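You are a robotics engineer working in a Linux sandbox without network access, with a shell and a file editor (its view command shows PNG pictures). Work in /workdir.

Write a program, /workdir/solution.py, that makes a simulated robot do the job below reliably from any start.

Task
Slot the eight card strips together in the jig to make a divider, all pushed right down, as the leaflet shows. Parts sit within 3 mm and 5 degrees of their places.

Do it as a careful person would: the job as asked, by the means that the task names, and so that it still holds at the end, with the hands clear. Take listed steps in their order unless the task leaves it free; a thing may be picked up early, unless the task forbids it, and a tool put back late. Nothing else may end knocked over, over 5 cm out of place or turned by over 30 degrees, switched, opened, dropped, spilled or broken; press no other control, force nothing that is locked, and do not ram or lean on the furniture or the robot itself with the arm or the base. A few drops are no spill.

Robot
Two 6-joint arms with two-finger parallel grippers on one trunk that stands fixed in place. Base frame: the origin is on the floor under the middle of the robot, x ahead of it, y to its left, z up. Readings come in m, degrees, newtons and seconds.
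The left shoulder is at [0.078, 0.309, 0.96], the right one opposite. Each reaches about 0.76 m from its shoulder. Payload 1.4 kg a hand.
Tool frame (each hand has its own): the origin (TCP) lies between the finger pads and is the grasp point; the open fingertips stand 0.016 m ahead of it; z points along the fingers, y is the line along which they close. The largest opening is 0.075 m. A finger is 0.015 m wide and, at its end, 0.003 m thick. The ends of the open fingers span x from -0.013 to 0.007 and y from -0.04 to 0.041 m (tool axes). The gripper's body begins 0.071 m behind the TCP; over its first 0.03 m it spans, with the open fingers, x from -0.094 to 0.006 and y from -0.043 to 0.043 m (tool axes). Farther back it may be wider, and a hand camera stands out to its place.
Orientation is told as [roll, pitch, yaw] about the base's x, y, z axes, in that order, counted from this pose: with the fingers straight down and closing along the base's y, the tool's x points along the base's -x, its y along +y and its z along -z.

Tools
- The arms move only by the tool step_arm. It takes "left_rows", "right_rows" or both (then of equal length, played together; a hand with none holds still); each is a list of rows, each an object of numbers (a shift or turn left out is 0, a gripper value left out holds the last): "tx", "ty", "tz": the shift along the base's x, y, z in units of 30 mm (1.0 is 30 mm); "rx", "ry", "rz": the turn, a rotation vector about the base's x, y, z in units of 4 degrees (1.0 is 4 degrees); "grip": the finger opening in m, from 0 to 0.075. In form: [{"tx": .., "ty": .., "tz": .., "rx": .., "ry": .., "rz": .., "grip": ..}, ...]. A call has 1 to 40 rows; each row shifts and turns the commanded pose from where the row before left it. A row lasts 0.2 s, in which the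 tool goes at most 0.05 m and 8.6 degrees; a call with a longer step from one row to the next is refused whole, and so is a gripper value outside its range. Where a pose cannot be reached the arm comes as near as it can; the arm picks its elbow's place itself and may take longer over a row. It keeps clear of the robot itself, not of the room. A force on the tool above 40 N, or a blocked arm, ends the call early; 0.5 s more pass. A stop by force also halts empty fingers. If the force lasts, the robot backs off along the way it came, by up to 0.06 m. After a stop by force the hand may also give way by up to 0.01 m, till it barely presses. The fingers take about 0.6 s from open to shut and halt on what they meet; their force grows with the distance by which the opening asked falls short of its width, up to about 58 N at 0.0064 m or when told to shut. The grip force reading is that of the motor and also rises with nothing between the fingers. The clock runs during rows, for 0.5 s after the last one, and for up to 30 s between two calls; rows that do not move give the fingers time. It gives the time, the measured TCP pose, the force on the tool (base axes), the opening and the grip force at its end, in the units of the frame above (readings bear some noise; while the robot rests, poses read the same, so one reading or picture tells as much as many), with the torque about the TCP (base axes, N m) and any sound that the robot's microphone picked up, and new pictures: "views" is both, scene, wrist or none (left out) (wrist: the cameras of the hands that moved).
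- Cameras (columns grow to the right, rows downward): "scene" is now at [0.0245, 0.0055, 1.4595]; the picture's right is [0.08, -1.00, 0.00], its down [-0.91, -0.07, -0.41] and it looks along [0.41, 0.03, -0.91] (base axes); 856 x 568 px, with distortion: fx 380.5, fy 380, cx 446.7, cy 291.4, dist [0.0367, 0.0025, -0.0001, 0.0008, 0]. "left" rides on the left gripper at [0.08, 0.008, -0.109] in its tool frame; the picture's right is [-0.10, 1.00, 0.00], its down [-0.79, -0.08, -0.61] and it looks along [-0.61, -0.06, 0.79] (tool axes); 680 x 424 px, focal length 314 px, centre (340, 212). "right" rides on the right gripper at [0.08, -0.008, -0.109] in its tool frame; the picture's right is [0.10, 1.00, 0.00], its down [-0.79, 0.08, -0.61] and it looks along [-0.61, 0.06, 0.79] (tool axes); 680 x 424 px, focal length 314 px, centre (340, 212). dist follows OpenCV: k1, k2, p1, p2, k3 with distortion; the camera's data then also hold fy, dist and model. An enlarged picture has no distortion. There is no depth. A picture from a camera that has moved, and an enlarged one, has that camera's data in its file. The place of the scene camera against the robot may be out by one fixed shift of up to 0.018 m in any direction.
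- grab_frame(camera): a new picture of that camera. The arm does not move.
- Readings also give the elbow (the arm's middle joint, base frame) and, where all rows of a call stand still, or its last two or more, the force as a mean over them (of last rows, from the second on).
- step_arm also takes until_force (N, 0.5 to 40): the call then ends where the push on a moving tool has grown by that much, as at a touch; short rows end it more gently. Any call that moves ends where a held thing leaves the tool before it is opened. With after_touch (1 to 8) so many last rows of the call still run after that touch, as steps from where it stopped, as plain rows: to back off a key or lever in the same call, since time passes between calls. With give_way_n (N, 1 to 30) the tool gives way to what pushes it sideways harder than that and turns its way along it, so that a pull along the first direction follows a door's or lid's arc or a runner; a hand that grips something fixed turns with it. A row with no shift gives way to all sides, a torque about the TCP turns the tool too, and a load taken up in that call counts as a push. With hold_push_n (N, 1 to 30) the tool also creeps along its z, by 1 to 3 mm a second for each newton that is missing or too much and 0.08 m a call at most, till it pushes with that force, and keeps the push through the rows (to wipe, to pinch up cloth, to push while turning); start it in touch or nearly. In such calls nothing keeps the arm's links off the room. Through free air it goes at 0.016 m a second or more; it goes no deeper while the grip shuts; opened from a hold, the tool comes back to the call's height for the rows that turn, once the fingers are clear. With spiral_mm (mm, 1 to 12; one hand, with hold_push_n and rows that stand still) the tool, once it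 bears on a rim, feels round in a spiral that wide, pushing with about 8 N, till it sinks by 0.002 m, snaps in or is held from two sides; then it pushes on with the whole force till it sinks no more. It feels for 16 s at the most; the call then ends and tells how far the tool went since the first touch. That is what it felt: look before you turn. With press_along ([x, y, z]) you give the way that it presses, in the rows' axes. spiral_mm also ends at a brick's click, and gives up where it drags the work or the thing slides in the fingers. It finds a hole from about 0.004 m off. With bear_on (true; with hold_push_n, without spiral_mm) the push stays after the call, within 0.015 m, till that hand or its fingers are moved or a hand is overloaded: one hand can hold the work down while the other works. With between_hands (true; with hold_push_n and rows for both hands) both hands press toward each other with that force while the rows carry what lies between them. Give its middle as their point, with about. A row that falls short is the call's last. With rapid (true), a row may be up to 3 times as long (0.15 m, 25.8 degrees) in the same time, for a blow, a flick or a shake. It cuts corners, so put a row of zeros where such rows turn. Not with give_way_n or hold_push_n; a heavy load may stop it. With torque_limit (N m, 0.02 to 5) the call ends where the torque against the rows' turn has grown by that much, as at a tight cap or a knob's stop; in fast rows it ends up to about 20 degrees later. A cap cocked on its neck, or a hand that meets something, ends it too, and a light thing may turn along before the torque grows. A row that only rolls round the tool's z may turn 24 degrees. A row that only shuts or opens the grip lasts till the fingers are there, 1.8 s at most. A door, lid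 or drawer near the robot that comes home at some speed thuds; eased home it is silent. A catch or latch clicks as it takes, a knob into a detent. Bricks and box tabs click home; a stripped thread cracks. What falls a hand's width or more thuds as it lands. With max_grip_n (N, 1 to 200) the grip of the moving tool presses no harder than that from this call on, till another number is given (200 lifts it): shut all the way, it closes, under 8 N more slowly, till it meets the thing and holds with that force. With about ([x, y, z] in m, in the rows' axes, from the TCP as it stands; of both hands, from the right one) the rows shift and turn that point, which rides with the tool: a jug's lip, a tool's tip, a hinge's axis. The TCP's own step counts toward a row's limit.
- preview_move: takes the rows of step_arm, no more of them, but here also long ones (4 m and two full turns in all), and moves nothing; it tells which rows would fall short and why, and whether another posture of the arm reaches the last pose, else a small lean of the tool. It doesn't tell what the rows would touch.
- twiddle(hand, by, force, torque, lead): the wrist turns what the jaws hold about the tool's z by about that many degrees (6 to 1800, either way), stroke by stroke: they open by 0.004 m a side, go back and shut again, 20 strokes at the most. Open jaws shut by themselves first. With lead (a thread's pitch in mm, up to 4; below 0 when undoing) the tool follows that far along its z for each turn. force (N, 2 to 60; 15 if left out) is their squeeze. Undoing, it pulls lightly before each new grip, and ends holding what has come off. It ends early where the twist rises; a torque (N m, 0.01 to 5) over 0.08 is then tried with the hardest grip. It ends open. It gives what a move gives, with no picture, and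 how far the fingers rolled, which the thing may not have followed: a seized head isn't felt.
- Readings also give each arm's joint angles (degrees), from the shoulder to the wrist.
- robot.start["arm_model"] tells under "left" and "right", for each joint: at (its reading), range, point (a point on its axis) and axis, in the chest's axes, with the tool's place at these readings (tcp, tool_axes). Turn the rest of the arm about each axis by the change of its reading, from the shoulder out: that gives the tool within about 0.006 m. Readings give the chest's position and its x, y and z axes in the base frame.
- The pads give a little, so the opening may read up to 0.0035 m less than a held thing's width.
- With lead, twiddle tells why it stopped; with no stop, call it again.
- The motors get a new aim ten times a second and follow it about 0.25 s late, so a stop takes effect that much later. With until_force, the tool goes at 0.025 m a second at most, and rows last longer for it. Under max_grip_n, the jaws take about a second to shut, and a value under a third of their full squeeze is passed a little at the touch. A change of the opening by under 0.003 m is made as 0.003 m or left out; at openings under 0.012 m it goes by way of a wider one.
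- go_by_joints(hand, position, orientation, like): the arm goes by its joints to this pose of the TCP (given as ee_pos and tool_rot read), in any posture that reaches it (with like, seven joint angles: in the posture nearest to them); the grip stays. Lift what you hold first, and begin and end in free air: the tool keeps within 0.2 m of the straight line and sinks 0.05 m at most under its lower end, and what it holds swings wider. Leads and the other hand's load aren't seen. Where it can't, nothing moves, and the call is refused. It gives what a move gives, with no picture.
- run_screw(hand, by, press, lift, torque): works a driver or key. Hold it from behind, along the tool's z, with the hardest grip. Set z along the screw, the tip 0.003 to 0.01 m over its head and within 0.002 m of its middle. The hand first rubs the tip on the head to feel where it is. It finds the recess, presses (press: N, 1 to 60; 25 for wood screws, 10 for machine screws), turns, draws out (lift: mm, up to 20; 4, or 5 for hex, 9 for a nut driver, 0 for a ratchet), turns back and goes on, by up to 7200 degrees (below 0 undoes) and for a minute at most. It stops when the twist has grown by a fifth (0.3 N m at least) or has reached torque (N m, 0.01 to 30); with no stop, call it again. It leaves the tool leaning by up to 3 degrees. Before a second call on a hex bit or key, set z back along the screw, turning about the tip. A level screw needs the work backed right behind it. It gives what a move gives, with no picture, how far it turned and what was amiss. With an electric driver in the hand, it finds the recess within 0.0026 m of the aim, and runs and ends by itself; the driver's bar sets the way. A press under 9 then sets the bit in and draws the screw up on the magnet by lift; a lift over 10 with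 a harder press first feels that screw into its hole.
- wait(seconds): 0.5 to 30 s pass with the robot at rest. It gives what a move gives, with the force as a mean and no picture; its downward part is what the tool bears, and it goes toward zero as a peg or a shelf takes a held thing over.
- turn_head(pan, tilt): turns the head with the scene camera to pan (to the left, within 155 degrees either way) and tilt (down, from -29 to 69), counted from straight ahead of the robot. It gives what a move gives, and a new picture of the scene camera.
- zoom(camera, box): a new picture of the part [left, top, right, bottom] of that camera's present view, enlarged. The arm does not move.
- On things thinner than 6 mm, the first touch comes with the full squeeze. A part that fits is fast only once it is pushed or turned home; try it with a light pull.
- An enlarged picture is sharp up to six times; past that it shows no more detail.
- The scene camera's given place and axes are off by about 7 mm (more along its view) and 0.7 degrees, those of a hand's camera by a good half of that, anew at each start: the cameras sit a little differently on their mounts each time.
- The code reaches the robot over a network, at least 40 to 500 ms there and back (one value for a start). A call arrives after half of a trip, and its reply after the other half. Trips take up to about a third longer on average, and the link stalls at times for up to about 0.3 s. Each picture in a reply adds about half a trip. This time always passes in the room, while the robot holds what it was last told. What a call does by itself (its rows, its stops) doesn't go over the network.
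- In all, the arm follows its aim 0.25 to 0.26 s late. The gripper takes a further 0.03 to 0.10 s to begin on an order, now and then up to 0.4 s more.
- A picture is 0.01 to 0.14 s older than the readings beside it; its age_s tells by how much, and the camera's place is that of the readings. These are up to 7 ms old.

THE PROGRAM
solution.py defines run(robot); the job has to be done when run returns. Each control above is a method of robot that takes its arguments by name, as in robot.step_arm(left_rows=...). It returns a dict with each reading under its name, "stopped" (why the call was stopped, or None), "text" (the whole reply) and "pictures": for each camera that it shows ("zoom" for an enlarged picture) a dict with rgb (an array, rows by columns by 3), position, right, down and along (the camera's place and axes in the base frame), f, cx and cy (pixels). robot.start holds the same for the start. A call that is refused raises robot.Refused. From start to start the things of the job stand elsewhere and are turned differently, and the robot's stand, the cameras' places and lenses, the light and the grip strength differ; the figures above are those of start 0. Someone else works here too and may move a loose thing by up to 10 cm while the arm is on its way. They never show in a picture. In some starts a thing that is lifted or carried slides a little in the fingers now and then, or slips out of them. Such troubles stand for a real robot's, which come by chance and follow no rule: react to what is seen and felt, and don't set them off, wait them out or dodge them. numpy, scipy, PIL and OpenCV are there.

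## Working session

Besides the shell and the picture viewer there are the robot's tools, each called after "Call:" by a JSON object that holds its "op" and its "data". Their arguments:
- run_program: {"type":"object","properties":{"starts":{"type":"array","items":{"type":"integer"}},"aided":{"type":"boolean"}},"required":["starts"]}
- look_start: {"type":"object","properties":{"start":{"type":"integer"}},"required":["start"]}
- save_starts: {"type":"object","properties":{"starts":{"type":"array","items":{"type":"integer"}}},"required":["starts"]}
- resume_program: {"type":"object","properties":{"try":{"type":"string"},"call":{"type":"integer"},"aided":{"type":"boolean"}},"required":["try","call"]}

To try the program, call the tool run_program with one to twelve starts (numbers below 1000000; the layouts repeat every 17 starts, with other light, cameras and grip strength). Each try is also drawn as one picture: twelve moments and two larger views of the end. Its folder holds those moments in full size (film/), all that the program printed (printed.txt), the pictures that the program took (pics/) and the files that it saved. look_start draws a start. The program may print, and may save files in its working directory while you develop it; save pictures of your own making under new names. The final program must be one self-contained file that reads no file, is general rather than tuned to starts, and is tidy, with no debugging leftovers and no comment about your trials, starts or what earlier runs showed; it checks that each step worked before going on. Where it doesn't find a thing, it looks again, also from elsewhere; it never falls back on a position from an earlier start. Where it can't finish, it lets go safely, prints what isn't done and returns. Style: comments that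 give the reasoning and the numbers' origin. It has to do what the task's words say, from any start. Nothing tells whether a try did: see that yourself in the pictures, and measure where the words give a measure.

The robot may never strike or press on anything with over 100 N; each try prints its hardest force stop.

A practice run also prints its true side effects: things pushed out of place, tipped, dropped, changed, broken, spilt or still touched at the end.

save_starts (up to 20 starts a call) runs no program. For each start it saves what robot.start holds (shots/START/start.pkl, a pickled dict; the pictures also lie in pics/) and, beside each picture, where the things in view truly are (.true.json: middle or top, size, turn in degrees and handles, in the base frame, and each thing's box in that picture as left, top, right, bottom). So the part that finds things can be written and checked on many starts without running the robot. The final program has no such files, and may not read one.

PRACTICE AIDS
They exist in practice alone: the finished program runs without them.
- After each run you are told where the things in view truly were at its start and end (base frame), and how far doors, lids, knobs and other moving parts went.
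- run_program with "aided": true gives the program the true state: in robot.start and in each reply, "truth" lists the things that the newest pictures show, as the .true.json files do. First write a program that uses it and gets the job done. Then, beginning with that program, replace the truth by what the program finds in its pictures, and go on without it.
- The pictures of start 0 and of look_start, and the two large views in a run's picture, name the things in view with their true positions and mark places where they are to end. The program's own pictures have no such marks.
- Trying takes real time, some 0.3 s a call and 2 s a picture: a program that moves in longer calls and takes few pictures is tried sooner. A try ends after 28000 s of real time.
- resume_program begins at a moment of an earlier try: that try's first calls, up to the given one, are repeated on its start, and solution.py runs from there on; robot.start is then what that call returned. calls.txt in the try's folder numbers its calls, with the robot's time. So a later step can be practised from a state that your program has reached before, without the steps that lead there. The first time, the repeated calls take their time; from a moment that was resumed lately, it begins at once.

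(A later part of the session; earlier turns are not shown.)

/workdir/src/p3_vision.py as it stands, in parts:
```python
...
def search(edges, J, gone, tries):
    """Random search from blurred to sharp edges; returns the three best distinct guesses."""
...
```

Call:
{"op": "run_program", "data": {"starts": [2,5,8,12,4], "aided": true}}

```text
start 2: the program ran to its end; ended at 767 s after 393 calls; force stops 0; side effects: none; picture: runs/013_start2/film.png
truly, at the start (base frame, m): divider jig middle [0.393, -0.027, 0.763], turned 91.0 degrees; divider strip middle [0.359, 0.28, 0.777], turned 5.0 degrees; divider strip middle [0.363, 0.236, 0.777], turned 5.0 degrees; divider strip middle [0.366, 0.192, 0.777], turned 5.0 degrees; divider strip middle [0.37, 0.148, 0.777], turned 5.0 degrees; divider strip middle [0.398, -0.284, 0.777], turned -26.0 degrees; divider strip middle [0.378, -0.323, 0.777], turned -26.0 degrees; divider strip middle [0.359, -0.363, 0.777], turned -26.0 degrees; divider strip middle [0.34, -0.402, 0.777], turned -26.0 degrees; blue strip rack middle [0.365, 0.214, 0.754], turned -85.0 degrees; grey strip rack middle [0.369, -0.343, 0.754], turned -116.0 degrees; divider leaflet middle [0.654, 0.021, 0.873], turned -89.0 degrees
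truly, at the end (base frame, m): divider jig middle [0.393, -0.027, 0.763], turned 91.0 degrees; divider strip middle [0.476, -0.026, 0.786], turned -89.0 degrees; divider strip middle [0.421, -0.027, 0.786], turned -89.0 degrees; divider strip middle [0.366, -0.028, 0.786], turned -89.0 degrees; divider strip middle [0.311, -0.029, 0.786], turned -89.0 degrees; divider strip middle [0.395, -0.11, 0.786], turned 1.0 degrees; divider strip middle [0.394, -0.054, 0.786], turned 1.0 degrees; divider strip middle [0.393, 0.001, 0.786], turned 1.0 degrees; divider strip middle [0.392, 0.055, 0.786], turned 1.0 degrees; grey strip rack middle [0.369, -0.343, 0.754], turned -116.0 degrees; blue strip rack middle [0.365, 0.213, 0.754], turned -85.0 degrees
a strip does not go down in the jig stand
real 1785 s, cpu 50, calls 393, robot time 764

start 5: the program ran to its end; ended at 906 s after 422 calls; force stops 0; side effects: dv high0 is still touched; picture: runs/013_start5/film.png
truly, at the start (base frame, m): divider jig middle [0.369, -0.027, 0.763], turned -88.0 degrees; divider strip middle [0.494, 0.318, 0.777], turned -11.0 degrees; divider strip middle [0.486, 0.275, 0.777], turned -11.0 degrees; divider strip middle [0.477, 0.232, 0.777], turned -11.0 degrees; divider strip middle [0.469, 0.189, 0.777], turned -11.0 degrees; divider strip middle [0.487, -0.257, 0.777], turned 9.0 degrees; divider strip middle [0.494, -0.301, 0.777], turned 9.0 degrees; divider strip middle [0.501, -0.344, 0.777], turned 9.0 degrees; divider strip middle [0.508, -0.388, 0.777], turned 9.0 degrees; blue strip rack middle [0.482, 0.253, 0.754], turned -101.0 degrees; grey strip rack middle [0.497, -0.322, 0.754], turned -81.0 degrees
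truly, at the end (base frame, m): divider jig middle [0.369, -0.027, 0.763], turned -88.0 degrees; divider strip middle [0.287, -0.03, 0.786], turned -88.0 degrees; divider strip middle [0.342, -0.027, 0.786], turned -88.0 degrees; divider strip middle [0.451, -0.023, 0.786], turned -88.0 degrees; divider strip middle [0.396, -0.025, 0.786], turned -88.0 degrees; divider strip middle [0.366, 0.058, 0.847], turned 3.0 degrees; divider strip middle [0.494, -0.301, 0.777], turned 9.0 degrees; divider strip middle [0.501, -0.344, 0.777], turned 9.0 degrees; divider strip middle [0.508, -0.387, 0.777], turned 9.0 degrees; blue strip rack middle [0.482, 0.253, 0.754], turned -101.0 degrees; divider leaflet middle [0.757, 0.001, 0.873], turned -93.0 degrees; grey strip rack middle [0.497, -0.322, 0.754], turned -81.0 degrees
a strip does not go down in the jig stand
a strip does not go down in the jig stand
a strip does not go down in the jig stand
a strip does not go down in the jig stand
a strip does not go down in the jig stand
a strip does not go down in the jig stand
real 2029 s, cpu 57, calls 422, robot time 906

start 8: the program ran to its end; ended at 791 s after 389 calls; force stops 0; side effects: none; picture: runs/013_start8/film.png
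truly, at the start (base frame, m): divider jig middle [0.475, 0.025, 0.763], turned 38.0 degrees; divider strip middle [0.567, 0.376, 0.777], turned -4.0 degrees; divider strip middle [0.564, 0.332, 0.777], turned -4.0 degrees; divider strip middle [0.56, 0.288, 0.777], turned -4.0 degrees; divider strip middle [0.557, 0.244, 0.777], turned -4.0 degrees; divider strip middle [0.495, -0.225, 0.777], turned 21.0 degrees; divider strip middle [0.511, -0.266, 0.777], turned 21.0 degrees; divider strip middle [0.527, -0.307, 0.777], turned 21.0 degrees; divider strip middle [0.543, -0.348, 0.777], turned 21.0 degrees; grey strip rack middle [0.519, -0.287, 0.754], turned -69.0 degrees; blue strip rack middle [0.562, 0.31, 0.754], turned -94.0 degrees; large taped parcel middle [0.3, -0.88, 0.829], turned -2.0 degrees
truly, at the end (base frame, m): divider jig middle [0.437, -0.006, 0.763], turned 13.0 degrees; divider strip middle [0.417, 0.075, 0.786], turned 13.0 degrees; divider strip middle [0.43, 0.021, 0.786], turned 13.0 degrees; divider strip middle [0.456, -0.086, 0.786], turned 13.0 degrees; divider strip middle [0.443, -0.032, 0.786], turned 13.0 degrees; divider strip middle [0.517, 0.014, 0.786], turned 104.0 degrees; divider strip middle [0.463, 0.001, 0.786], turned 104.0 degrees; divider strip middle [0.41, -0.012, 0.786], turned 104.0 degrees; divider strip middle [0.356, -0.025, 0.786], turned 104.0 degrees; grey strip rack middle [0.519, -0.287, 0.754], turned -69.0 degrees; blue strip rack middle [0.562, 0.31, 0.754], turned -94.0 degrees
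real 1729 s, cpu 45, calls 389, robot time 788

start 12: the program ran to its end; ended at 17 s after 25 calls; force stops 0; side effects: none; picture: runs/013_start12/film.png
truly, at the start (base frame, m): divider jig middle [0.521, -0.052, 0.763], turned 150.0 degrees; divider strip middle [0.546, 0.276, 0.777], turned 0.0 degrees; divider strip middle [0.546, 0.232, 0.777], turned 0.0 degrees; divider strip middle [0.546, 0.188, 0.777], turned 0.0 degrees; divider strip middle [0.546, 0.144, 0.777], turned 0.0 degrees; divider strip middle [0.547, -0.307, 0.777], turned -2.0 degrees; divider strip middle [0.545, -0.351, 0.777], turned -2.0 degrees; divider strip middle [0.543, -0.395, 0.777], turned -2.0 degrees; divider strip middle [0.541, -0.439, 0.777], turned -2.0 degrees; blue strip rack middle [0.546, 0.21, 0.754], turned -90.0 degrees; grey strip rack middle [0.544, -0.373, 0.754], turned -92.0 degrees
truly, at the end (base frame, m): divider jig middle [0.521, -0.052, 0.763], turned 150.0 degrees; divider strip middle [0.546, 0.276, 0.777], turned 0.0 degrees; divider strip middle [0.546, 0.232, 0.777], turned 0.0 degrees; divider strip middle [0.546, 0.188, 0.777], turned 0.0 degrees; divider strip middle [0.546, 0.144, 0.777], turned 0.0 degrees; divider strip middle [0.547, -0.307, 0.777], turned -2.0 degrees; divider strip middle [0.545, -0.351, 0.777], turned -2.0 degrees; divider strip middle [0.543, -0.395, 0.777], turned -2.0 degrees; divider strip middle [0.541, -0.439, 0.777], turned -2.0 degrees; grey strip rack middle [0.544, -0.373, 0.754], turned -92.0 degrees; blue strip rack middle [0.546, 0.21, 0.754], turned -90.0 degrees
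the jig stand was not found
the jig stand was not found
the jig stand was not found
the jig stand was not found
the jig stand was not found
the jig stand was not found
real 68 s, cpu 4, calls 25, robot time 7

start 4: the program ran to its end; ended at 102 s after 62 calls; force stops 0; side effects: none; picture: runs/013_start4/film.png
truly, at the start (base frame, m): divider jig middle [0.498, 0.002, 0.763], turned 75.0 degrees; divider strip middle [0.453, 0.356, 0.777], turned 31.0 degrees; divider strip middle [0.476, 0.318, 0.777], turned 31.0 degrees; divider strip middle [0.499, 0.28, 0.777], turned 31.0 degrees; divider strip middle [0.521, 0.243, 0.777], turned 31.0 degrees; divider strip middle [0.463, -0.198, 0.777], turned -1.0 degrees; divider strip middle [0.463, -0.242, 0.777], turned -1.0 degrees; divider strip middle [0.462, -0.286, 0.777], turned -1.0 degrees; divider strip middle [0.462, -0.33, 0.777], turned -1.0 degrees; blue strip rack middle [0.487, 0.299, 0.754], turned -59.0 degrees; grey strip rack middle [0.462, -0.264, 0.754], turned -91.0 degrees; large taped parcel middle [0.25, -0.88, 0.829], turned -2.0 degrees
truly, at the end (base frame, m): divider jig middle [0.474, 0.0, 0.763], turned 96.0 degrees; divider strip middle [0.453, 0.356, 0.777], turned 31.0 degrees; divider strip middle [0.476, 0.318, 0.777], turned 31.0 degrees; divider strip middle [0.499, 0.28, 0.777], turned 31.0 degrees; divider strip middle [0.521, 0.243, 0.777], turned 31.0 degrees; divider strip middle [0.463, -0.198, 0.777], turned -1.0 degrees; divider strip middle [0.463, -0.242, 0.777], turned -1.0 degrees; divider strip middle [0.462, -0.286, 0.777], turned -1.0 degrees; divider strip middle [0.462, -0.33, 0.777], turned -1.0 degrees; blue strip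 rack middle [0.487, 0.299, 0.754], turned -59.0 degrees; grey strip rack middle [0.462, -0.264, 0.754], turned -91.0 degrees
the jig stand is not where it was
the jig stand was not found
the jig stand was not found
the jig stand was not found
the jig stand was not found
the jig stand was not found
real 227 s, cpu 9, calls 62, robot time 95
```

```bash
cd /workdir; head -3 runs/013_start12/log.txt | cut -c1-220; echo; cut -c1-220 runs/013_start4/log.txt | head -42 | sed 's/np.float64//g'
```

```text
[3 7] find jig [np.float64(0.46), np.float64(0.09), np.float64(-0.05), np.float64(-0.07)] (np.float64(0.7516005121638925), 781) 0.3055555555555556
[4 7] find jig [np.float64(0.46), np.float64(0.09), np.float64(-0.05), np.float64(-0.07)] (np.float64(0.16904761904761906), 840) 0.3310810810810811
[5 7] find jig [np.float64(0.46), np.float64(0.09), np.float64(-0.05), np.float64(-0.07)] (np.float64(0.2879177377892031), 778) 0.007352941176470588

[4 10] find jig [(0.82), (0.11), (-0.05), (-0.08)] ((0.8521939953810623), 866) 0.6331360946745562
[5 10] find blue [(0.26), (0.01), (-0.05), (-0.07)] ((0.8025936599423631), 694) 0.6
[6 10] find grey [(0.37), (0.07), (-0.06), (-0.09)] ((0.8582434514637904), 649) 0.9192546583850931
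[6 10] census jig ['0.01', '0.01', '0.00', '0.00', '0.00', '0.00', '0.00', '0.10']
[6 10] census blue ['0.75', '0.50', '0.72', '0.81']
[6 10] census grey ['0.81', '0.70', '0.72', '0.54']
[6 10] survey jig [491.4,6.2] 75.1 0.86; blue [482.9,303.3] 30.5 0.76; grey [454.5,-259.1] -0.9 0.78;
[9 20] look 1 r jig 0.74(440)/0.81(809) o0.47 dtool -5.4 6.6 1.0 -0.4 -1.2 0.1 | ds [0.0,0.0] -0.0  T 
[12 25] look 2 r grey 0.60(565)/0.73(1129) o0.84 dtool -2.7 0.1 -1.1 0.6 -0.7 0.3 | ds [0.0,0.0] -0.0 
[16 37] look 3 l jig 0.94(470)/0.82(706) o0.58 dtool -7.6 3.6 -0.5 -1.4 0.7 4.8 | ds [-0.0,-0.0] 0.0  T 
[19 42] look 4 l blue 0.70(679)/0.75(1041) o0.57 dtool 8.4 0.2 0.7 -0.3 -0.4 0.0 | ds [0.0,-0.0] -0.0 
[19 42] reach lower inf 5.134928219537193 [-0.04  0.   22.  ]
[23 54] look 5 r jig 0.85(493)/0.82(766) o0.60 dtool -0.5 -0.9 -1.6 0.0 -0.4 0.0 | ds [-0.0,0.0] -0.0  T 
[25 60]   settle 1 -0.1 0.9 2.5 0.1 -0.4 -0.1
[27 60] look 6 r jig 0.82(425)/0.82(689) o0.61 dtool -0.9 -0.0 0.2 -0.1 -0.2 0.2 | ds [-0.0,0.0] 0.0  T 
[28 63]   settle 1 0.4 1.1 0.1 -0.0 -0.0 -0.1
[30 63] look 7 r jig 0.81(419)/0.80(690) o0.60 dtool -0.6 -0.0 -0.7 -0.1 0.1 0.0 | ds [-0.1,0.0] -0.0  T 
[31 65] gripped 0.0234 [-1.9 -0.3 -0.2] err [ 0.48  0.14 -0.14 -1.31  1.04 -0.17] [-11.6,2.3,-0.2]
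[33 75] drawn -6.5 1.6 -0.3 -0.7 1.3 3.6 [-1.1  0.4  0.8] 0.0238
[34 78] drawn -6.3 0.9 -0.2 -0.8 2.1 0.7 [5.  0.7 0.2] 0.0238
[39 85] LOST 8 0.72(855) o0.34
[39 85] TROUBLE the jig stand is not where it was
[44 95] find jig [(0.76), (0.73), (-0.02), (-0.08), (-0.1)] ((0.7211634904714143), 997) 0.25396825396825395
[45 95] find jig [(0.76), (0.73), (-0.02), (-0.08), (-0.1)] ((0.7211634904714143), 997) 0.25396825396825395
[46 95] find jig [(0.76), (0.73), (-0.02), (-0.08), (-0.1)] ((0.12374581939799331), 897) 0.0673076923076923
[46 95] TROUBLE the jig stand was not found
[48 95] find jig [(0.77), (0.74), (-0.03), (-0.08), (-0.1)] ((0.720160481444333), 997) 0.23809523809523808
[49 95] find jig [(0.77), (0.74), (-0.03), (-0.08), (-0.1)] ((0.7181544633901705), 997) 0.2222222222222222
[50 95] find jig [(0.77), (0.74), (-0.03), (-0.08), (-0.1)] ((0.11383928571428571), 896) 0.05555555555555555
[50 95] TROUBLE the jig stand was not found
[52 95] find jig [(0.77), (0.74), (-0.02), (-0.08), (-0.1)] ((0.7211634904714143), 997) 0.2698412698412698
[53 95] find jig [(0.77), (0.74), (-0.02), (-0.08), (-0.1)] ((0.7251755265797393), 997) 0.25396825396825395
[54 95] find jig [(0.77), (0.74), (-0.02), (-0.08), (-0.1)] ((0.12597547380156077), 897) 0.0673076923076923
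[54 95] TROUBLE the jig stand was not found
[56 95] find jig [(0.77), (0.74), (-0.03), (-0.08), (-0.1)] ((0.720160481444333), 997) 0.2698412698412698
[57 95] find jig [(0.77), (0.74), (-0.03), (-0.08), (-0.1)] ((0.7221664994984955), 997) 0.2698412698412698
[58 95] find jig [(0.77), (0.74), (-0.03), (-0.08), (-0.1)] ((0.11830357142857142), 896) 0.08333333333333333
[58 95] TROUBLE the jig stand was not found
[60 95] find jig [(0.76), (0.73), (-0.02), (-0.08), (-0.1)] ((0.7181544633901705), 997) 0.23809523809523808
[61 95] find jig [(0.76), (0.73), (-0.02), (-0.08), (-0.1)] ((0.720160481444333), 997) 0.23809523809523808
[62 95] find jig [(0.76), (0.73), (-0.02), (-0.08), (-0.1)] ((0.12486064659977704), 897) 0.0673076923076923
[62 95] TROUBLE the jig stand was not found
```

```bash
cd /workdir; grep -n "plan upper" runs/013_start5/log.txt; awk '/plan upper/{f=1} f' runs/013_start5/log.txt | grep -v "settle\|slid?" | head -40 | cut -c1-220
```

```text
89:[129 225] plan upper 0.1 3 0 lean 5 offset 0
[129 225] plan upper 0.1 3 0 lean 5 offset 0
[133 237] look 30 r grey 0.62(623)/0.67(1011) o0.83 dtool 0.1 0.8 -1.6 0.2 -0.2 -0.1 | ds [-0.0,0.1] 0.0 | loose 0.85(71)/0.39(151) 
[137 242] look 31 r grey 0.69(641)/0.70(961) o0.89 dtool -0.6 -0.0 1.1 0.3 -0.2 0.0 | ds [0.0,-0.0] -0.0 | loose 0.83(81)/0.43(107) 
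[140 246] look 32 r grey 0.70(627)/0.71(955) o0.89 dtool 0.0 0.3 0.2 0.0 -0.0 0.0 | ds [-0.0,-0.0] -0.0 | loose 0.78(80)/0.42(107) 
[141 248] gripped 0.0011 [-0.3  0.2 -0.2] err [-0.81 -0.28 -0.24 -1.49  1.05  2.87] [10.2,-10.1,-2.7]
[145 256] look 33 r jig 0.80(625)/0.74(1129) o0.64 dtool -3.4 -3.7 -3.0 -0.5 -0.3 -0.4 | ds [-0.0,0.0] 0.0 | held 0.96(67)/0.26(43) 0.2 -0.2 0.0 0.1 0.0 0.4  T (-78 -2 71 y-90 t179)
[149 262] look 34 r jig 0.77(625)/0.74(1081) o0.63 dtool -0.7 0.5 0.1 -0.1 -0.0 0.2 | ds [-0.0,-0.0] -0.0 | held 0.78(67)/0.34(44) -0.0 0.1 0.1 0.0 -0.0 0.0  T (-83 -0 62 y-89 t179)
[149 262]   miss [[-0.2,-1.1,63.2],[-0.2,-0.5,62.9]]
[150 267]   down 41 [[0.0,-0.2,40.8],[0.0,-0.0,41.1]] [-0.7  0.1  0.1]
[151 272]   down 12 [[0.3,-0.6,13.5],[0.3,-0.7,13.5]] [-1.  -0.4  0.5]
[152 274]   down -4 [[1.2,-0.2,0.4],[1.2,0.1,1.5]] [ 0.6 -0.6  1.9]
[154 274] look 35 r jig 0.76(538)/0.69(940) o0.52 dtool -1.0 -0.7 0.3 0.1 -0.0 0.3 | ds [-0.2,0.1] 0.1 | held 0.75(68)/0.29(35) 0.3 -0.1 0.1 -0.2 0.1 0.1  T 
[154 274]   miss [[1.6,0.1,0.8],[1.5,1.5,1.9]]
[155 278]   down -14 [[2.2,-1.3,0.5],[2.2,0.5,1.6]] [1.2 1.6 6.6]
[157 278] look 36 r jig 0.78(527)/0.70(942) o0.53 dtool 0.8 -1.0 0.4 0.1 -0.0 -0.1 | ds [0.0,0.0] 0.0 | held 0.80(69)/0.25(36) 0.2 -0.1 0.0 -0.1 -0.0 -0.0  T 
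[157 278]   miss [[1.3,-0.0,0.9],[1.3,1.3,2.0]]
[158 281]   down -28 [[1.4,-0.4,0.2],[1.4,1.0,1.0]] [-0.8 -2.3 11.2]
[160 281] look 37 r jig 0.78(523)/0.71(957) o0.52 dtool 0.2 -0.3 0.9 0.1 0.1 0.0 | ds [0.0,0.0] -0.0 | held 0.78(69)/0.25(36) 0.1 -0.1 0.0 -0.1 -0.0 -0.0  T 
[160 281]   miss [[1.2,-0.0,1.0],[1.2,1.3,1.8]]
[167 298] look 38 r jig 0.74(626)/0.71(1097) o0.57 dtool -1.1 1.3 -1.3 -0.2 -0.0 -0.1 | ds [-0.0,-0.1] -0.1 | held 0.74(65)/0.36(45) -0.1 0.0 -0.0 0.1 -0.1 -0.1  T (-84 -1 58 y-90 t180)
[167 298]   miss [[0.8,-0.7,59.3],[0.8,-1.3,59.7]]
[169 306]   down 41 [[0.9,0.4,42.7],[0.9,0.4,42.8]] [ 1.2  1.  -1.4]
[170 311]   down 12 [[0.2,-0.6,20.6],[0.2,-0.2,19.8]] [-1.4 -1.1 -0.4]
[174 318] look 39 r jig 0.78(626)/0.71(1087) o0.54 dtool -0.3 0.2 -0.5 -0.1 -0.0 0.1 | ds [-0.1,0.0] -0.0 | held 0.95(65)/0.33(43) 0.0 -0.0 -0.0 -0.0 -0.1 0.0  T (-83 -1 60 y-89 t180)
[174 318]   miss [[1.0,0.0,60.8],[1.0,0.4,61.3]]
[175 323]   down 41 [[0.8,-0.2,44.0],[0.8,-0.4,44.0]] [1.3 0.1 0.2]
[176 328]   down 12 [[0.4,-0.3,18.0],[0.4,-0.2,17.0]] [-2.1 -1.2  0.5]
[182 340] look 40 r jig 0.74(625)/0.71(1108) o0.53 dtool 0.4 0.4 0.1 -0.1 0.1 -0.1 | ds [-0.0,-0.0] -0.0 | held 0.92(65)/0.35(43) 0.1 -0.0 0.1 -0.0 0.0 -0.1  T (-84 1 64 y-90 t179)
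[182 340]   miss [[-1.5,-0.5,64.5],[-1.5,-1.2,64.3]]
[185 350]   down 41 [[-1.6,-1.8,46.6],[-1.6,-1.5,45.8]] [-0.3 -0.3  0. ]
[186 353] TROUBLE a strip does not go down in the jig stand
[190 363] find jig [np.float64(0.34), np.float64(0.31), np.float64(-0.02), np.float64(0.07), np.float64(-0.09)] (np.float64(0.8296199213630406), 763) 0.5241379310344828
[191 363] find blue [np.float64(0.48), np.float64(0.45), np.float64(0.03), np.float64(-0.05), np.float64(-0.06)] (np.float64(0.9174757281553398), 824) 0.9801324503311258
[192 363] find grey [np.float64(0.22), np.float64(0.19), np.float64(0.0), np.float64(-0.08), np.float64(-0.11)] (np.float64(0.8384879725085911), 582) 0.975
[192 363] census jig ['0.55', '0.63', '0.58', '0.63', '0.22', '0.08', '0.15', '0.16']
[192 363] census blue ['0.02', '0.01', '0.01', '0.01']
[192 363] census grey ['0.72', '0.63', '0.53', '0.00']
[192 363] survey jig [388.1,-44.9] 92.3 0.71; blue [501.8,234.6] 168.7 0.92; grey [515.4,-340.4] 9.0 0.74;
[195 374] look 41 r jig 0.77(618)/0.71(1178) o0.54 dtool 0.9 -0.4 0.1 0.0 -0.1 -0.2 | ds [0.1,-0.0] 0.0 | held 0.82(66)/0.42(45) -0.2 -0.0 0.1 -0.0 -0.1 0.0  T (0 -82 0 y0 t2)(0 -27 0 y0 t2)(-0 83 0 y0 t2)(-0 28 0 y0 t2)
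[201 385] look 42 r jig 0.76(628)/0.73(1093) o0.53 dtool 0.1 -0.6 -0.6 -0.1 0.0 -0.0 | ds [-0.0,0.0] -0.0 | held 0.95(66)/0.37(43) 0.1 -0.1 0.0 -0.1 -0.0 0.0  T (0 -82 0 y0 t2)(0 -27 0 y0 t2)(-0 83 0 y0 t2)(-0 28 0 y0 t2
```

```bash
cd /workdir; awk '/plan upper/{f=1} f' runs/013_start5/log.txt | grep "down\|settle" | sed -n 4,60p | cut -c1-120; python - <<'EOF'
import cv2,numpy as np
a=cv2.imread('runs/013_start4/fits/lost008.jpg'); b=cv2.imread('runs/013_start5/fits/037.jpg')
b=cv2.resize(b,None,fx=1,fy=1); h=max(a.shape[0],b.shape[0])
a=np.pad(a,((0,0),(0,b.shape[1]-a.shape[1]),(0,0)))
cv2.imwrite('view/a.jpg',np.vstack([a,b]))
EOF
```

```text
[150 267]   down 41 [[0.0,-0.2,40.8],[0.0,-0.0,41.1]] [-0.7  0.1  0.1]
[151 272]   down 12 [[0.3,-0.6,13.5],[0.3,-0.7,13.5]] [-1.  -0.4  0.5]
[152 274]   down -4 [[1.2,-0.2,0.4],[1.2,0.1,1.5]] [ 0.6 -0.6  1.9]
[155 278]   down -14 [[2.2,-1.3,0.5],[2.2,0.5,1.6]] [1.2 1.6 6.6]
[158 281]   down -28 [[1.4,-0.4,0.2],[1.4,1.0,1.0]] [-0.8 -2.3 11.2]
[165 298]   settle 4 0.6 -0.1 -1.8 -0.2 0.2 -0.0
[168 302]   settle 1 -0.5 -0.0 -1.6 -0.3 0.2 0.0
[169 306]   down 41 [[0.9,0.4,42.7],[0.9,0.4,42.8]] [ 1.2  1.  -1.4]
[170 311]   down 12 [[0.2,-0.6,20.6],[0.2,-0.2,19.8]] [-1.4 -1.1 -0.4]
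[172 318]   settle 1 -0.6 -0.2 -1.0 -0.1 0.2 0.0
[175 323]   down 41 [[0.8,-0.2,44.0],[0.8,-0.4,44.0]] [1.3 0.1 0.2]
[176 328]   down 12 [[0.4,-0.3,18.0],[0.4,-0.2,17.0]] [-2.1 -1.2  0.5]
[180 340]   settle 3 0.9 0.6 1.5 0.1 -0.2 -0.1
[184 346]   settle 2 -0.4 -0.0 -0.2 0.0 -0.2 -0.0
[185 350]   down 41 [[-1.6,-1.8,46.6],[-1.6,-1.5,45.8]] [-0.3 -0.3  0. ]
[186 353] TROUBLE a strip does not go down in the jig stand
[199 385]   settle 4 -0.2 -0.1 -0.3 -0.0 -0.1 0.1
[202 390]   down 41 [[1.1,1.6,42.9],[1.1,1.6,43.2]] [1.6 1.8 1.1]
[203 394]   down 12 [[-0.4,0.4,16.9],[-0.4,0.7,15.9]] [-0.5 -0.1 -1.1]
[204 397]   down -4 [[1.0,0.3,0.7],[1.0,0.9,1.0]] [-1.8 -1.6  0.7]
[207 400]   down -14 [[2.9,-0.8,1.2],[2.9,1.4,4.5]] [-0.9 -2.3  4. ]
[210 403]   down -28 [[2.7,-0.6,1.3],[2.7,1.5,5.1]] [ 2.2  0.5 10.7]
[215 416]   settle 2 0.3 -0.5 -1.5 -0.3 0.1 0.1
[218 420]   down 41 [[0.5,0.5,42.9],[0.5,0.6,42.7]] [2.6 3.2 1.1]
[219 425]   down 12 [[0.1,0.4,18.2],[0.1,0.5,17.4]] [-2.8 -2.  -0.3]
[222 435]   settle 2 -0.6 -0.5 -2.2 -0.2 0.1 0.0
[225 438]   settle 1 -0.2 -1.0 -0.1 0.0 0.1 -0.0
[226 442]   down 41 [[-0.6,0.2,47.1],[-0.6,0.4,45.7]] [-0.9  0.  -0.3]
[228 448]   settle 1 -0.0 0.2 2.2 0.2 -0.2 -0.0
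[231 453]   down 41 [[1.7,1.1,44.8],[1.6,1.3,44.9]] [-0.5 -0.8 -0.4]
[232 458]   down 12 [[0.1,-0.1,19.3],[0.1,-0.1,17.5]] [-0.8 -0.3 -0.8]
[233 462] TROUBLE a strip does not go down in the jig stand
[245 491]   settle 3 0.3 0.4 2.4 0.2 -0.1 0.0
[248 496]   down 41 [[0.5,-1.1,44.3],[0.5,-0.7,44.0]] [-1.5 -1.3 -1. ]
[249 501]   down 12 [[1.1,-1.0,17.7],[1.1,-0.7,17.1]] [-1.9 -2.1 -1.2]
[251 508]   settle 1 -0.5 0.7 -2.3 -0.2 0.3 0.1
[254 513]   down 41 [[1.3,1.1,39.7],[1.3,0.9,40.6]] [ 0.4  0.4 -0.5]
[255 518]   down 12 [[0.3,-1.0,16.2],[0.3,-0.5,15.5]] [ 0.1 -0.5 -0.8]
[256 521]   down -4 [[0.8,1.7,1.6],[0.8,1.2,1.3]] [0.3 0.4 0.9]
[259 524]   down -14 [[0.5,0.8,1.5],[0.5,1.4,0.6]] [-1.  -1.2  3.6]
[262 527]   down -28 [[-0.3,-0.3,2.1],[-0.4,0.2,-1.1]] [-2.7 -3.   7.5]
[267 539]   settle 2 -0.9 -0.3 0.6 -0.0 0.1 -0.1
[273 550]   settle 4 -1.0 -0.4 -1.0 -0.1 0.1 0.1
[279 560]   settle 4 -0.5 0.3 1.9 -0.0 -0.0 -0.0
[280 564]   down 41 [[-0.6,-1.2,47.3],[-0.6,-1.0,46.0]] [0.8 1.3 0. ]
[282 570]   settle 1 -0.6 -0.0 -0.8 -0.2 0.2 0.1
[285 574]   settle 1 0.4 0.4 0.2 0.0 -0.2 0.0
[286 578]   down 41 [[0.6,-0.5,45.2],[0.6,-0.5,44.4]] [-0.1  0.6 -1. ]
[287 582]   down 12 [[0.7,-0.6,16.2],[0.7,-0.6,15.1]] [-1.2 -2.4 -0.8]
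[288 585]   down -4 [[0.9,-1.1,4.0],[0.9,-0.7,2.9]] [-0.9 -1.7  1.2]
[291 588]   down -14 [[-0.5,-1.6,3.9],[-0.5,-1.0,1.4]] [-0.6 -2.5  1.6]
[294 592]   down -28 [[-1.0,-1.7,1.5],[-1.0,-1.2,1.3]] [ 0.8 -0.8  8.3]
[297 599] TROUBLE a strip does not go down in the jig stand
[310 631]   settle 4 -0.9 0.5 -1.6 -0.1 0.2 -0.0
[316 641]   settle 4 0.3 0.3 0.8 0.2 -0.1 0.1
[317 645]   down 41 [[1.5,-0.1,44.9],[1.5,-0.1,44.7]] [1.1 1.2 0.3]
[318 650]   down 12 [[-0.3,0.0,16.8],[-0.3,-0.3,16.0]] [-0.7 -1.   0.6]
```

View /workdir/view/a.jpg

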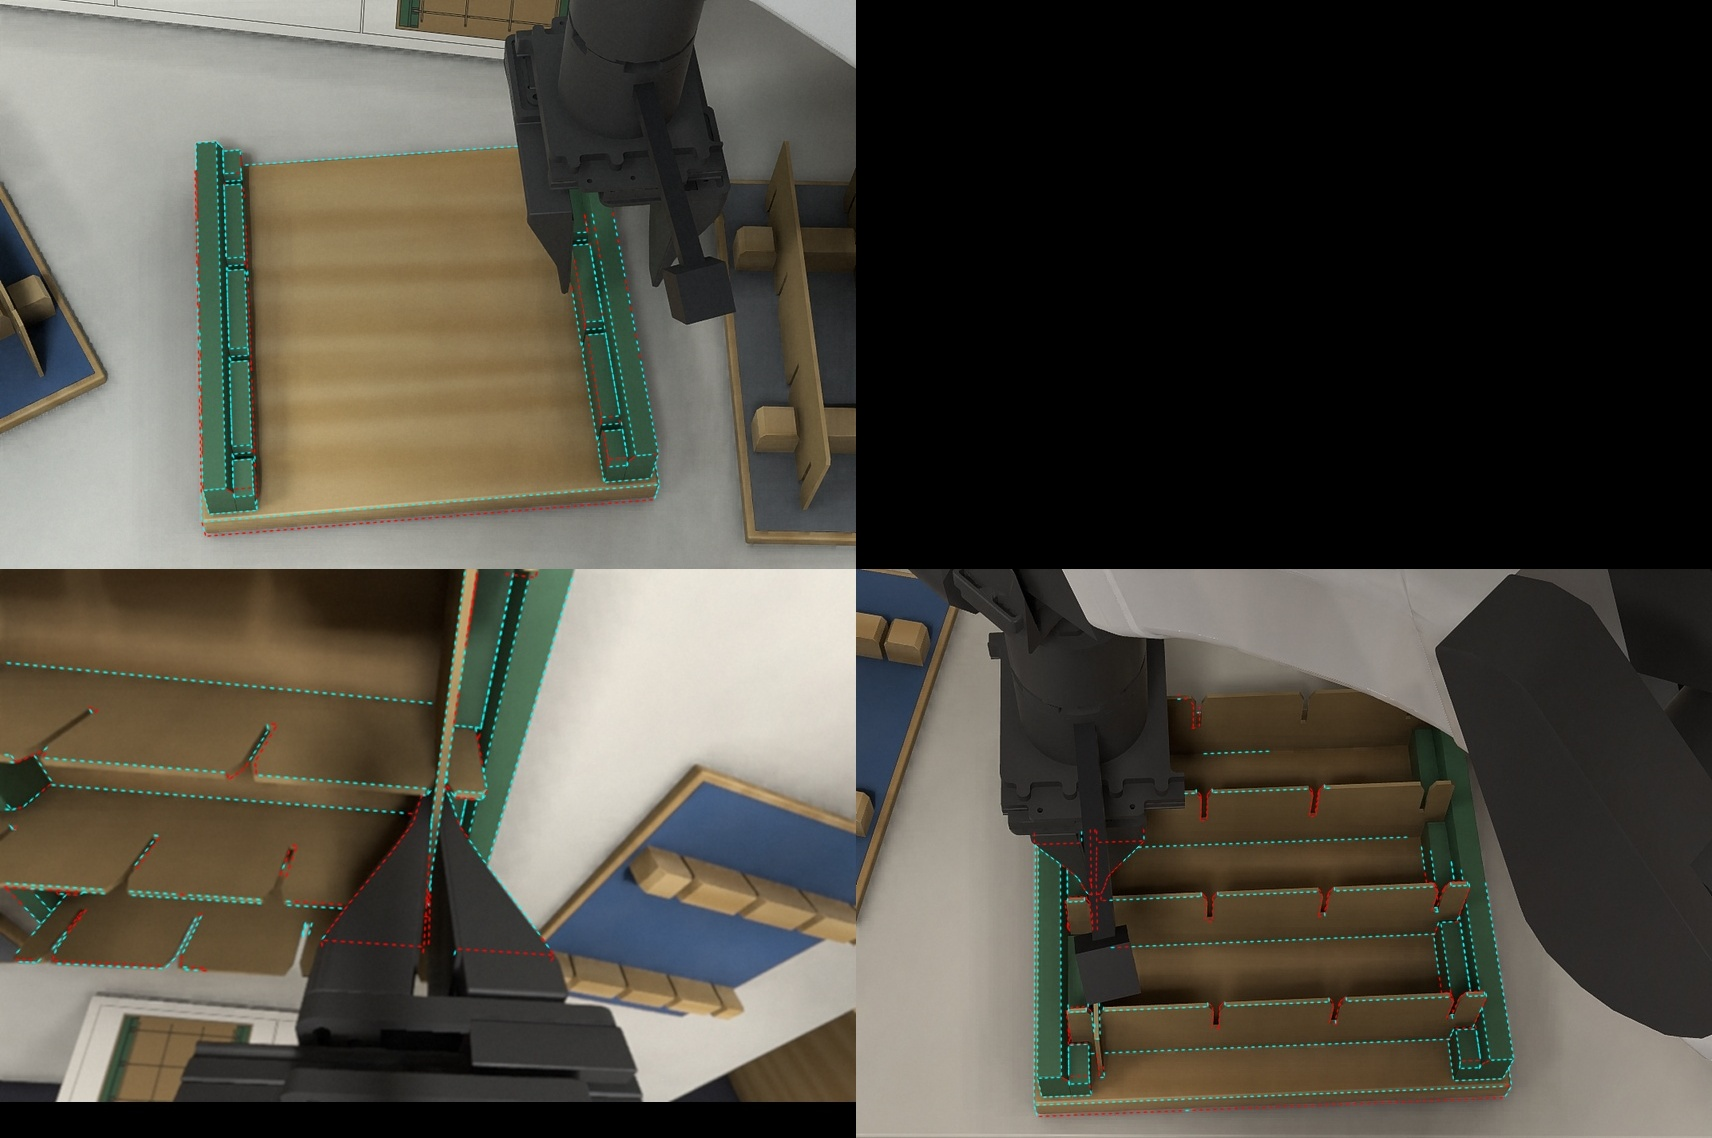

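```bash
cd /workdir; grep -v "slid?" runs/013_start8/log.txt | sed 's/np.float64//g' | cut -c1-200 | sed -n '7,75p'
```

```text
[6 7] survey jig [476.7,38.2] 37.6 0.91; blue [564.1,322.8] -4.4 0.83; grey [520.2,-273.4] 21.4 0.75;
[9 17] look 1 r jig 0.91(239)/0.87(623) o0.72 dtool 0.8 17.1 0.1 0.7 -1.0 -0.6 | ds [0.0,0.1] 0.0  T 
[12 23] look 2 r grey 0.64(546)/0.74(1063) o0.98 dtool -1.6 -0.9 -0.7 0.3 -0.5 -0.1 | ds [-0.0,0.1] -0.0 
[16 35] look 3 l jig 0.82(486)/0.85(584) o0.72 dtool 4.2 18.5 -4.0 3.3 1.5 -2.3 | ds [0.0,-0.0] 0.0  T 
[19 40] look 4 l blue 0.81(528)/0.85(1141) o0.90 dtool 2.2 -0.5 -0.9 -0.1 0.3 0.0 | ds [-0.0,-0.0] 0.0 
[19 40] reach lower inf 5.634488968588341 [ -0.07  -0.03 -46.  ]
[22 46] look 5 l jig 0.89(425)/0.81(345) o0.69 dtool -1.5 2.7 -4.0 0.4 0.0 0.2 | ds [-0.0,0.1] 0.0  T 
[27 60]   settle 4 0.4 0.5 -0.4 0.0 0.1 -0.1
[29 60] look 6 l jig 0.82(278)/0.86(258) o0.69 dtool 2.8 -3.3 2.6 -0.3 -0.2 0.1 | ds [0.0,0.6] 0.3  T 
[31 66]   settle 2 0.1 -1.3 -0.5 -0.1 -0.1 -0.0
[33 66] look 7 l jig 0.81(277)/0.84(256) o0.61 dtool 0.5 0.6 0.2 -0.1 0.0 0.0 | ds [0.0,-0.1] -0.1  T 
[34 69] gripped 0.0235 [ 1.2 -0.8  0.1] err [ 0.39  0.57  0.42  1.89  1.44 -1.89] [12.7,11.2,0.8]
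[37 88] drawn -4.7 0.9 -0.7 1.3 0.2 -2.2 [1.2 1.8 0.4] 0.0235
[38 90] drawn -0.4 0.2 -0.5 1.1 0.2 -0.4 [ 2.3 -0.7  0.3] 0.0235
[43 96] look 8 l jig 0.73(366)/0.64(497) o0.50 dtool 0.4 -0.4 2.0 -0.1 0.5 -0.5 | ds [0.4,-0.5] -0.1  T 
[43 96] plan lower 0.1 1 0 lean 5 offset 0
[46 103] look 9 l blue 0.82(628)/0.80(1058) o0.87 dtool -0.5 -0.2 -1.4 -0.2 -0.0 0.0 | ds [0.0,-0.0] -0.0 | loose 0.81(81)/0.57(143) 
[51 117]   settle 4 -0.5 -1.0 1.2 0.1 0.1 -0.0
[53 117] look 10 l blue 0.80(627)/0.79(988) o0.89 dtool 0.6 -1.6 1.6 -0.0 0.1 -0.3 | ds [-0.0,-0.0] -0.0 | loose 0.90(77)/0.61(106) 
[54 121]   settle 1 -0.5 -0.4 -1.6 0.1 0.2 -0.0
[56 121] look 11 l blue 0.83(621)/0.78(972) o0.85 dtool 0.4 -1.5 -0.1 -0.0 -0.0 -0.1 | ds [0.0,-0.0] -0.0 | loose 0.91(79)/0.59(106) 
[57 124] gripped 0.0011 [-2.6  0.6  0.3] err [ 0.66  0.4   1.1   1.6   1.09 -2.18] [14.4,10.5,2.3]
[61 132] look 12 l jig 0.90(286)/0.71(692) o0.57 dtool 0.8 4.1 -0.7 0.1 0.3 0.2 | ds [-0.0,-0.0] 0.0 | held 0.86(50)/0.76(55) 0.5 -0.1 -0.3 -0.1 -0.0 -0.0  T (8 -84 80 y1 t4)
[63 140]   settle 2 0.7 0.5 -0.7 0.3 -0.1 0.1
[65 140] look 13 l jig 0.92(275)/0.70(628) o0.56 dtool -1.1 0.7 0.5 0.0 -0.0 -0.3 | ds [0.0,0.0] 0.0 | held 0.76(50)/0.16(50) -0.0 0.1 -0.2 0.0 -0.0 0.1  T (-1 -82 34 y0 t0)
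[65 140]   miss [[-0.5,1.6,34.7],[-0.5,1.1,35.0]]
[68 149]   settle 3 0.0 -0.8 -0.6 0.1 -0.0 -0.1
[69 154]   down 13 [[-0.9,1.7,9.2],[-0.9,1.9,9.2]] [ 4.3 -3.4  0.1]
[70 157]   down -4 [[-0.2,0.9,-0.8],[-0.2,1.0,-0.4]] [ 2.3 -2.9  2.2]
[72 157] look 14 l jig 0.91(241)/0.72(595) o0.60 dtool 0.2 -1.2 1.6 0.0 0.1 -0.1 | ds [-0.0,0.0] -0.0 | held 0.78(51)/0.19(42) 0.1 0.1 -0.2 0.1 0.0 0.1  T 
[72 157]   miss [[0.2,-0.2,0.8],[0.2,-0.2,0.7]]
[76 162] look 15 l jig 0.87(358)/0.69(684) o0.59 dtool -0.1 -0.2 2.5 -0.5 -0.5 0.1 | ds [-0.0,0.0] -0.0 | loose 0.80(55)/0.37(43)  T 
[76 162]   miss [[0.2,-0.1,0.1],[0.2,-0.1,-0.3]]
[76 162] plan lower 0.1 0 0 lean 5 offset 0
[79 167] look 16 l blue 0.77(568)/0.71(989) o0.84 dtool -2.4 0.7 -0.2 0.0 0.1 0.1 | ds [-0.0,-0.0] 0.0 | loose 0.80(71)/0.53(148) 
[82 176]   settle 2 0.0 0.3 0.6 -0.3 -0.0 -0.0
[84 176] look 17 l blue 0.80(588)/0.69(840) o0.72 dtool 1.5 -1.5 0.3 -0.0 -0.1 -0.1 | ds [-0.0,-0.0] 0.0 | loose 0.86(80)/0.53(104) 
[85 179] gripped 0.0011 [-1.1  0.4  0.7] err [ 0.61  0.09  0.35  2.73  1.21 -2.  ] [14.6,11.2,-3.3]
[89 187] look 18 l jig 0.86(328)/0.77(950) o0.58 dtool 0.9 0.6 -0.0 -0.1 -0.1 -0.0 | ds [-0.0,0.0] 0.0 | held 0.85(46)/0.84(45) 0.2 -0.0 -0.3 -0.1 0.0 -0.0  T (1 -26 80 y0 t0)
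[93 200]   settle 4 -2.0 1.6 -4.3 0.6 0.4 0.0
[95 200] look 19 l jig 0.85(325)/0.77(867) o0.60 dtool 0.2 -1.1 0.3 0.1 0.0 -0.1 | ds [0.0,-0.0] -0.0 | held 0.87(47)/0.67(55) 0.2 0.1 -0.3 0.0 0.1 0.0  T (-2 -28 31 y0 t1)
[95 200]   miss [[-2.1,0.9,32.0],[-2.2,0.8,30.0]]
[98 209]   settle 3 0.0 -0.3 -0.0 0.0 -0.0 -0.1
[99 213]   down 13 [[0.3,-1.2,18.0],[0.3,-1.6,18.8]] [-1.2  1.8 -0.1]
[103 224]   settle 3 0.0 -0.3 0.9 0.0 0.2 -0.0
[105 224] look 20 l jig 0.83(324)/0.76(876) o0.58 dtool -0.3 -0.0 0.0 -0.0 -0.0 -0.1 | ds [-0.0,-0.0] -0.0 | held 0.91(46)/0.73(44) 0.2 0.0 -0.3 0.0 0.0 0.0  T (-0 -28 36 y0 t0)
[105 224]   miss [[-0.2,-0.3,36.0],[-0.2,-0.6,35.5]]
[106 230]   down 13 [[0.5,-0.4,15.4],[0.5,-0.7,16.2]] [-1.3  1.3  0.8]
[107 233]   down -4 [[0.3,0.3,0.2],[0.3,0.6,1.4]] [-0.6  1.2 -0.5]
[109 233] look 21 l jig 0.82(312)/0.76(831) o0.59 dtool 0.3 -0.6 0.4 0.0 0.0 -0.0 | ds [0.0,0.0] -0.0 | held 0.81(47)/0.72(39) 0.0 -0.0 -0.2 0.0 0.0 -0.0  T 
[109 233]   miss [[0.6,-0.2,0.4],[0.6,-0.1,1.5]]
[114 241] look 22 l jig 0.83(373)/0.77(924) o0.59 dtool -0.1 0.4 -0.8 0.2 -0.0 0.1 | ds [-0.0,-0.0] 0.0 | loose 0.73(56)/0.65(43)  T 
[114 241]   miss [[0.1,-0.1,0.6],[0.1,0.3,0.2]]
[114 241] plan lower 0.1 0 0 lean 5 offset 0
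[117 247] look 23 l blue 0.79(531)/0.83(938) o0.89 dtool -2.4 -0.1 -0.9 -0.1 0.1 0.1 | ds [-0.0,-0.0] -0.0 | loose 0.79(75)/0.49(164) 
[119 253]   settle 1 -1.0 -0.1 -1.5 -0.2 0.2 -0.0
[121 253] look 24 l blue 0.78(589)/0.85(829) o0.90 dtool 0.9 -0.2 0.9 0.1 0.0 -0.0 | ds [0.0,-0.0] -0.0 | loose 0.67(85)/0.50(108) 
[122 256] gripped 0.0011 [-4.4 -1.3 -0.9] err [ 0.42  0.31  0.22  2.78  1.23 -2.08] [13.9,10.1,-2.2]
[126 264] look 25 l jig 0.87(392)/0.80(1009) o0.58 dtool 0.9 0.0 0.3 -0.1 -0.0 -0.1 | ds [0.0,0.1] -0.0 | held 0.88(50)/0.92(76) 0.4 0.3 0.8 0.2 0.4 0.1  T (0 28 81 y1 t0)
[130 278]   settle 4 0.2 -0.7 2.5 -0.2 -0.2 -0.1
[132 278] look 26 l jig 0.84(423)/0.80(964) o0.61 dtool 0.1 -0.4 0.2 0.0 -0.1 0.0 | ds [0.0,-0.0] -0.0 | held 0.86(49)/0.89(73) 0.0 0.0 0.6 -0.0 0.3 -0.1  T (0 26 39 y0 t0)
[132 278]   miss [[0.7,-1.1,38.4],[0.7,-1.4,38.3]]
[134 284]   settle 2 0.7 0.7 -1.0 0.1 -0.1 0.0
[135 288]   down 13 [[0.4,0.4,16.7],[0.4,0.1,17.2]] [-1.1  1.  -0.2]
[136 292]   down -4 [[-0.9,0.7,0.4],[-0.9,0.4,0.3]] [ 0.4 -1.1  1. ]
[138 292] look 27 l jig 0.77(369)/0.79(978) o0.58 dtool -0.0 -0.5 -0.0 0.1 0.0 -0.1 | ds [0.0,0.0] 0.0 | held 0.94(49)/0.85(60) -0.6 -0.0 0.3 -0.0 0.0 -0.1  T 
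[138 292]   miss [[-1.5,0.5,0.8],[-1.5,-0.2,0.5]]
[143 299] look 28 l jig 0.85(478)/0.80(1032) o0.58 dtool -0.3 0.3 -0.5 -0.1 -0.1 0.1 | ds [-0.0,-0.0] -0.0 | loose 0.74(57)/0.84(75)  T 
[143 299]   miss [[-0.6,0.4,0.9],[-0.6,0.1,0.5]]
```

```bash
cd /workdir; cat > dev/stats.py <<'EOF'
import sys,re,numpy as np,glob
np.set_printoptions(precision=2,suppress=True,linewidth=170)
S=[];D={};looks=[];slid=[]
for f in sys.argv[1:]:
    for l in open(f+'/log.txt'):
        m=re.search(r'settle (\d) (.*)',l)
        if m: S.append([int(m[1])]+[float(x) for x in m[2].split()])
        m=re.search(r'down (-?\d+) (\[\[.*?\]\])',l)
        if m: D.setdefault(int(m[1]),[]).append(eval(m[2]))
        m=re.search(r'look \d+ \w (\w+) ([\d.]+)\((\d+)\)/([\d.]+)\((\d+)\) o([\d.]+) dtool (.*?) \|',l)
        if m: looks.append([m[1]=='jig']+[float(m[i]) for i in range(2,7)]+[float(x) for x in m[7].split()])
        m=re.search(r'(slid\?|SLID) (\d+) (\d+) (.*)',l)
        if m: slid.append([m[1]=='SLID',int(m[2]),int(m[3])]+[float(x) for x in m[4].split()])
S=np.array(S); print('settle iterations',np.bincount(S[:,0].astype(int)),'final xy pct',np.percentile(np.hypot(S[:,1],S[:,2]),[50,90,100]))
for k,v in sorted(D.items()):
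    v=np.array(v); print('down',k,len(v),'z max pct',np.percentile(v[:,:,2].max(1),[0,50,90,100]),'along',np.percentile(abs(v[:,:,0]).max(1),[50,90,100]),'across',np.percentile(abs(v[:,:,1]).max(1),[50,90,100]))
L=np.array(looks)
for j in(0,1):
    x=L[L[:,0]==j]; print('jig' if j else 'rack',len(x),'hand',np.percentile(x[:,1],[0,5,50]),'head',np.percentile(x[:,3],[0,5,50]),'outline',np.percentile(x[:,5],[0,5,50]),'dtool',np.percentile(np.linalg.norm(x[:,6:9],axis=1),[50,90,100]))
s=np.array(slid); print('slid',int(s[:,0].sum()),'of',len(s),'ratio',np.percentile(s[:,2]/(s[:,1]+1),[50,90,100]))
EOF
python dev/stats.py runs/013_start{2,5,8}; grep -h "SLID\|census\|final\|!!" runs/013_start{2,8}/log.txt | cut -c1-260; ls runs/013_start8/pics/*.png | wc -l
```

```text
settle iterations [ 0 34 30 17 31] final xy pct [ 0.81  1.42 11.82]
down -28 13 z max pct [1.   1.5  3.06 5.1 ] along [0.6  1.34 2.7 ] across [1.  1.5 1.7]
down -14 19 z max pct [-0.8   1.6   4.02  4.6 ] along [0.5  1.48 2.9 ] across [0.7 1.4 1.6]
down -4 32 z max pct [-0.4   1.3   3.99  5.9 ] along [0.9  1.29 2.2 ] across [0.7  1.56 3.2 ]
down 12 31 z max pct [ 7.7 16.8 21.6 28. ] along [0.3 1.3 3. ] across [0.6 1.7 2.7]
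down 13 16 z max pct [ 9.2 15.2 17.4 18.8] along [0.45 1.15 1.7 ] across [0.7  1.25 1.9 ]
down 41 38 z max pct [36.2  43.2  46.39 47.3 ] along [1.   1.73 2.5 ] across [0.8 1.8 2. ]
rack 57 hand [0.56 0.58 0.7 ] head [0.67 0.69 0.78] outline [0.5  0.62 0.89] dtool [ 1.55  3.3  18.91]
jig 184 hand [0.56 0.66 0.77] head [0.39 0.53 0.74] outline [0.47 0.52 0.58] dtool [ 1.11  2.73 27.83]
slid 0 of 151 ratio [1.   1.05 1.19]
[6 11] census jig ['0.02', '0.04', '0.03', '0.04', '0.11', '0.00', '0.00', '0.34']
[6 11] census blue ['0.75', '0.74', '0.75', '0.77']
[6 11] census grey ['0.53', '0.72', '0.74', '0.78']
[271 538] census jig ['0.50', '0.57', '0.63', '0.63', '0.22', '0.16', '0.15', '0.31']
[271 538] census blue ['0.07', '0.01', '0.01', '0.02']
[271 538] census grey ['0.55', '0.73', '0.75', '0.00']
[393 764] census jig ['0.65', '0.77', '0.80', '0.71', '0.73', '0.90', '0.77', '0.72']
[393 764] census blue ['0.07', '0.01', '0.01', '0.02']
[393 764] census grey ['0.06', '0.07', '0.00', '0.00']
[393 764] final [array([0.41, 0.34]), array([0.54, 0.33]), array([0.61, 0.42]), array([0.53, 0.31]), array([0.45, 0.54]), array([0.2 , 0.01]), array([0.05, 0.  ]), array([-0.39, -0.3 ])]
[6 7] census jig ['0.31', '0.01', '0.00', '0.03', '0.04', '0.00', '0.00', '0.26']
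[6 7] census blue ['0.77', '0.77', '0.77', '0.69']
[6 7] census grey ['0.79', '0.66', '0.62', '0.51']
[389 788] census jig ['0.94', '0.90', '0.92', '0.75', '0.96', '0.92', '0.91', '0.86']
[389 788] census blue ['0.01', '0.02', '0.01', '0.01']
[389 788] census grey ['0.00', '0.01', '0.00', '0.01']
[389 788] final [array([0.34, 0.27]), array([0.43, 0.2 ]), array([0.04, 0.01]), array([ 0.01, -0.3 ]), array([ 0.57, -0.37]), array([ 0.15, -0.83]), array([ 0.18, -0.68]), array([ 0.27, -0.87])]
177
```

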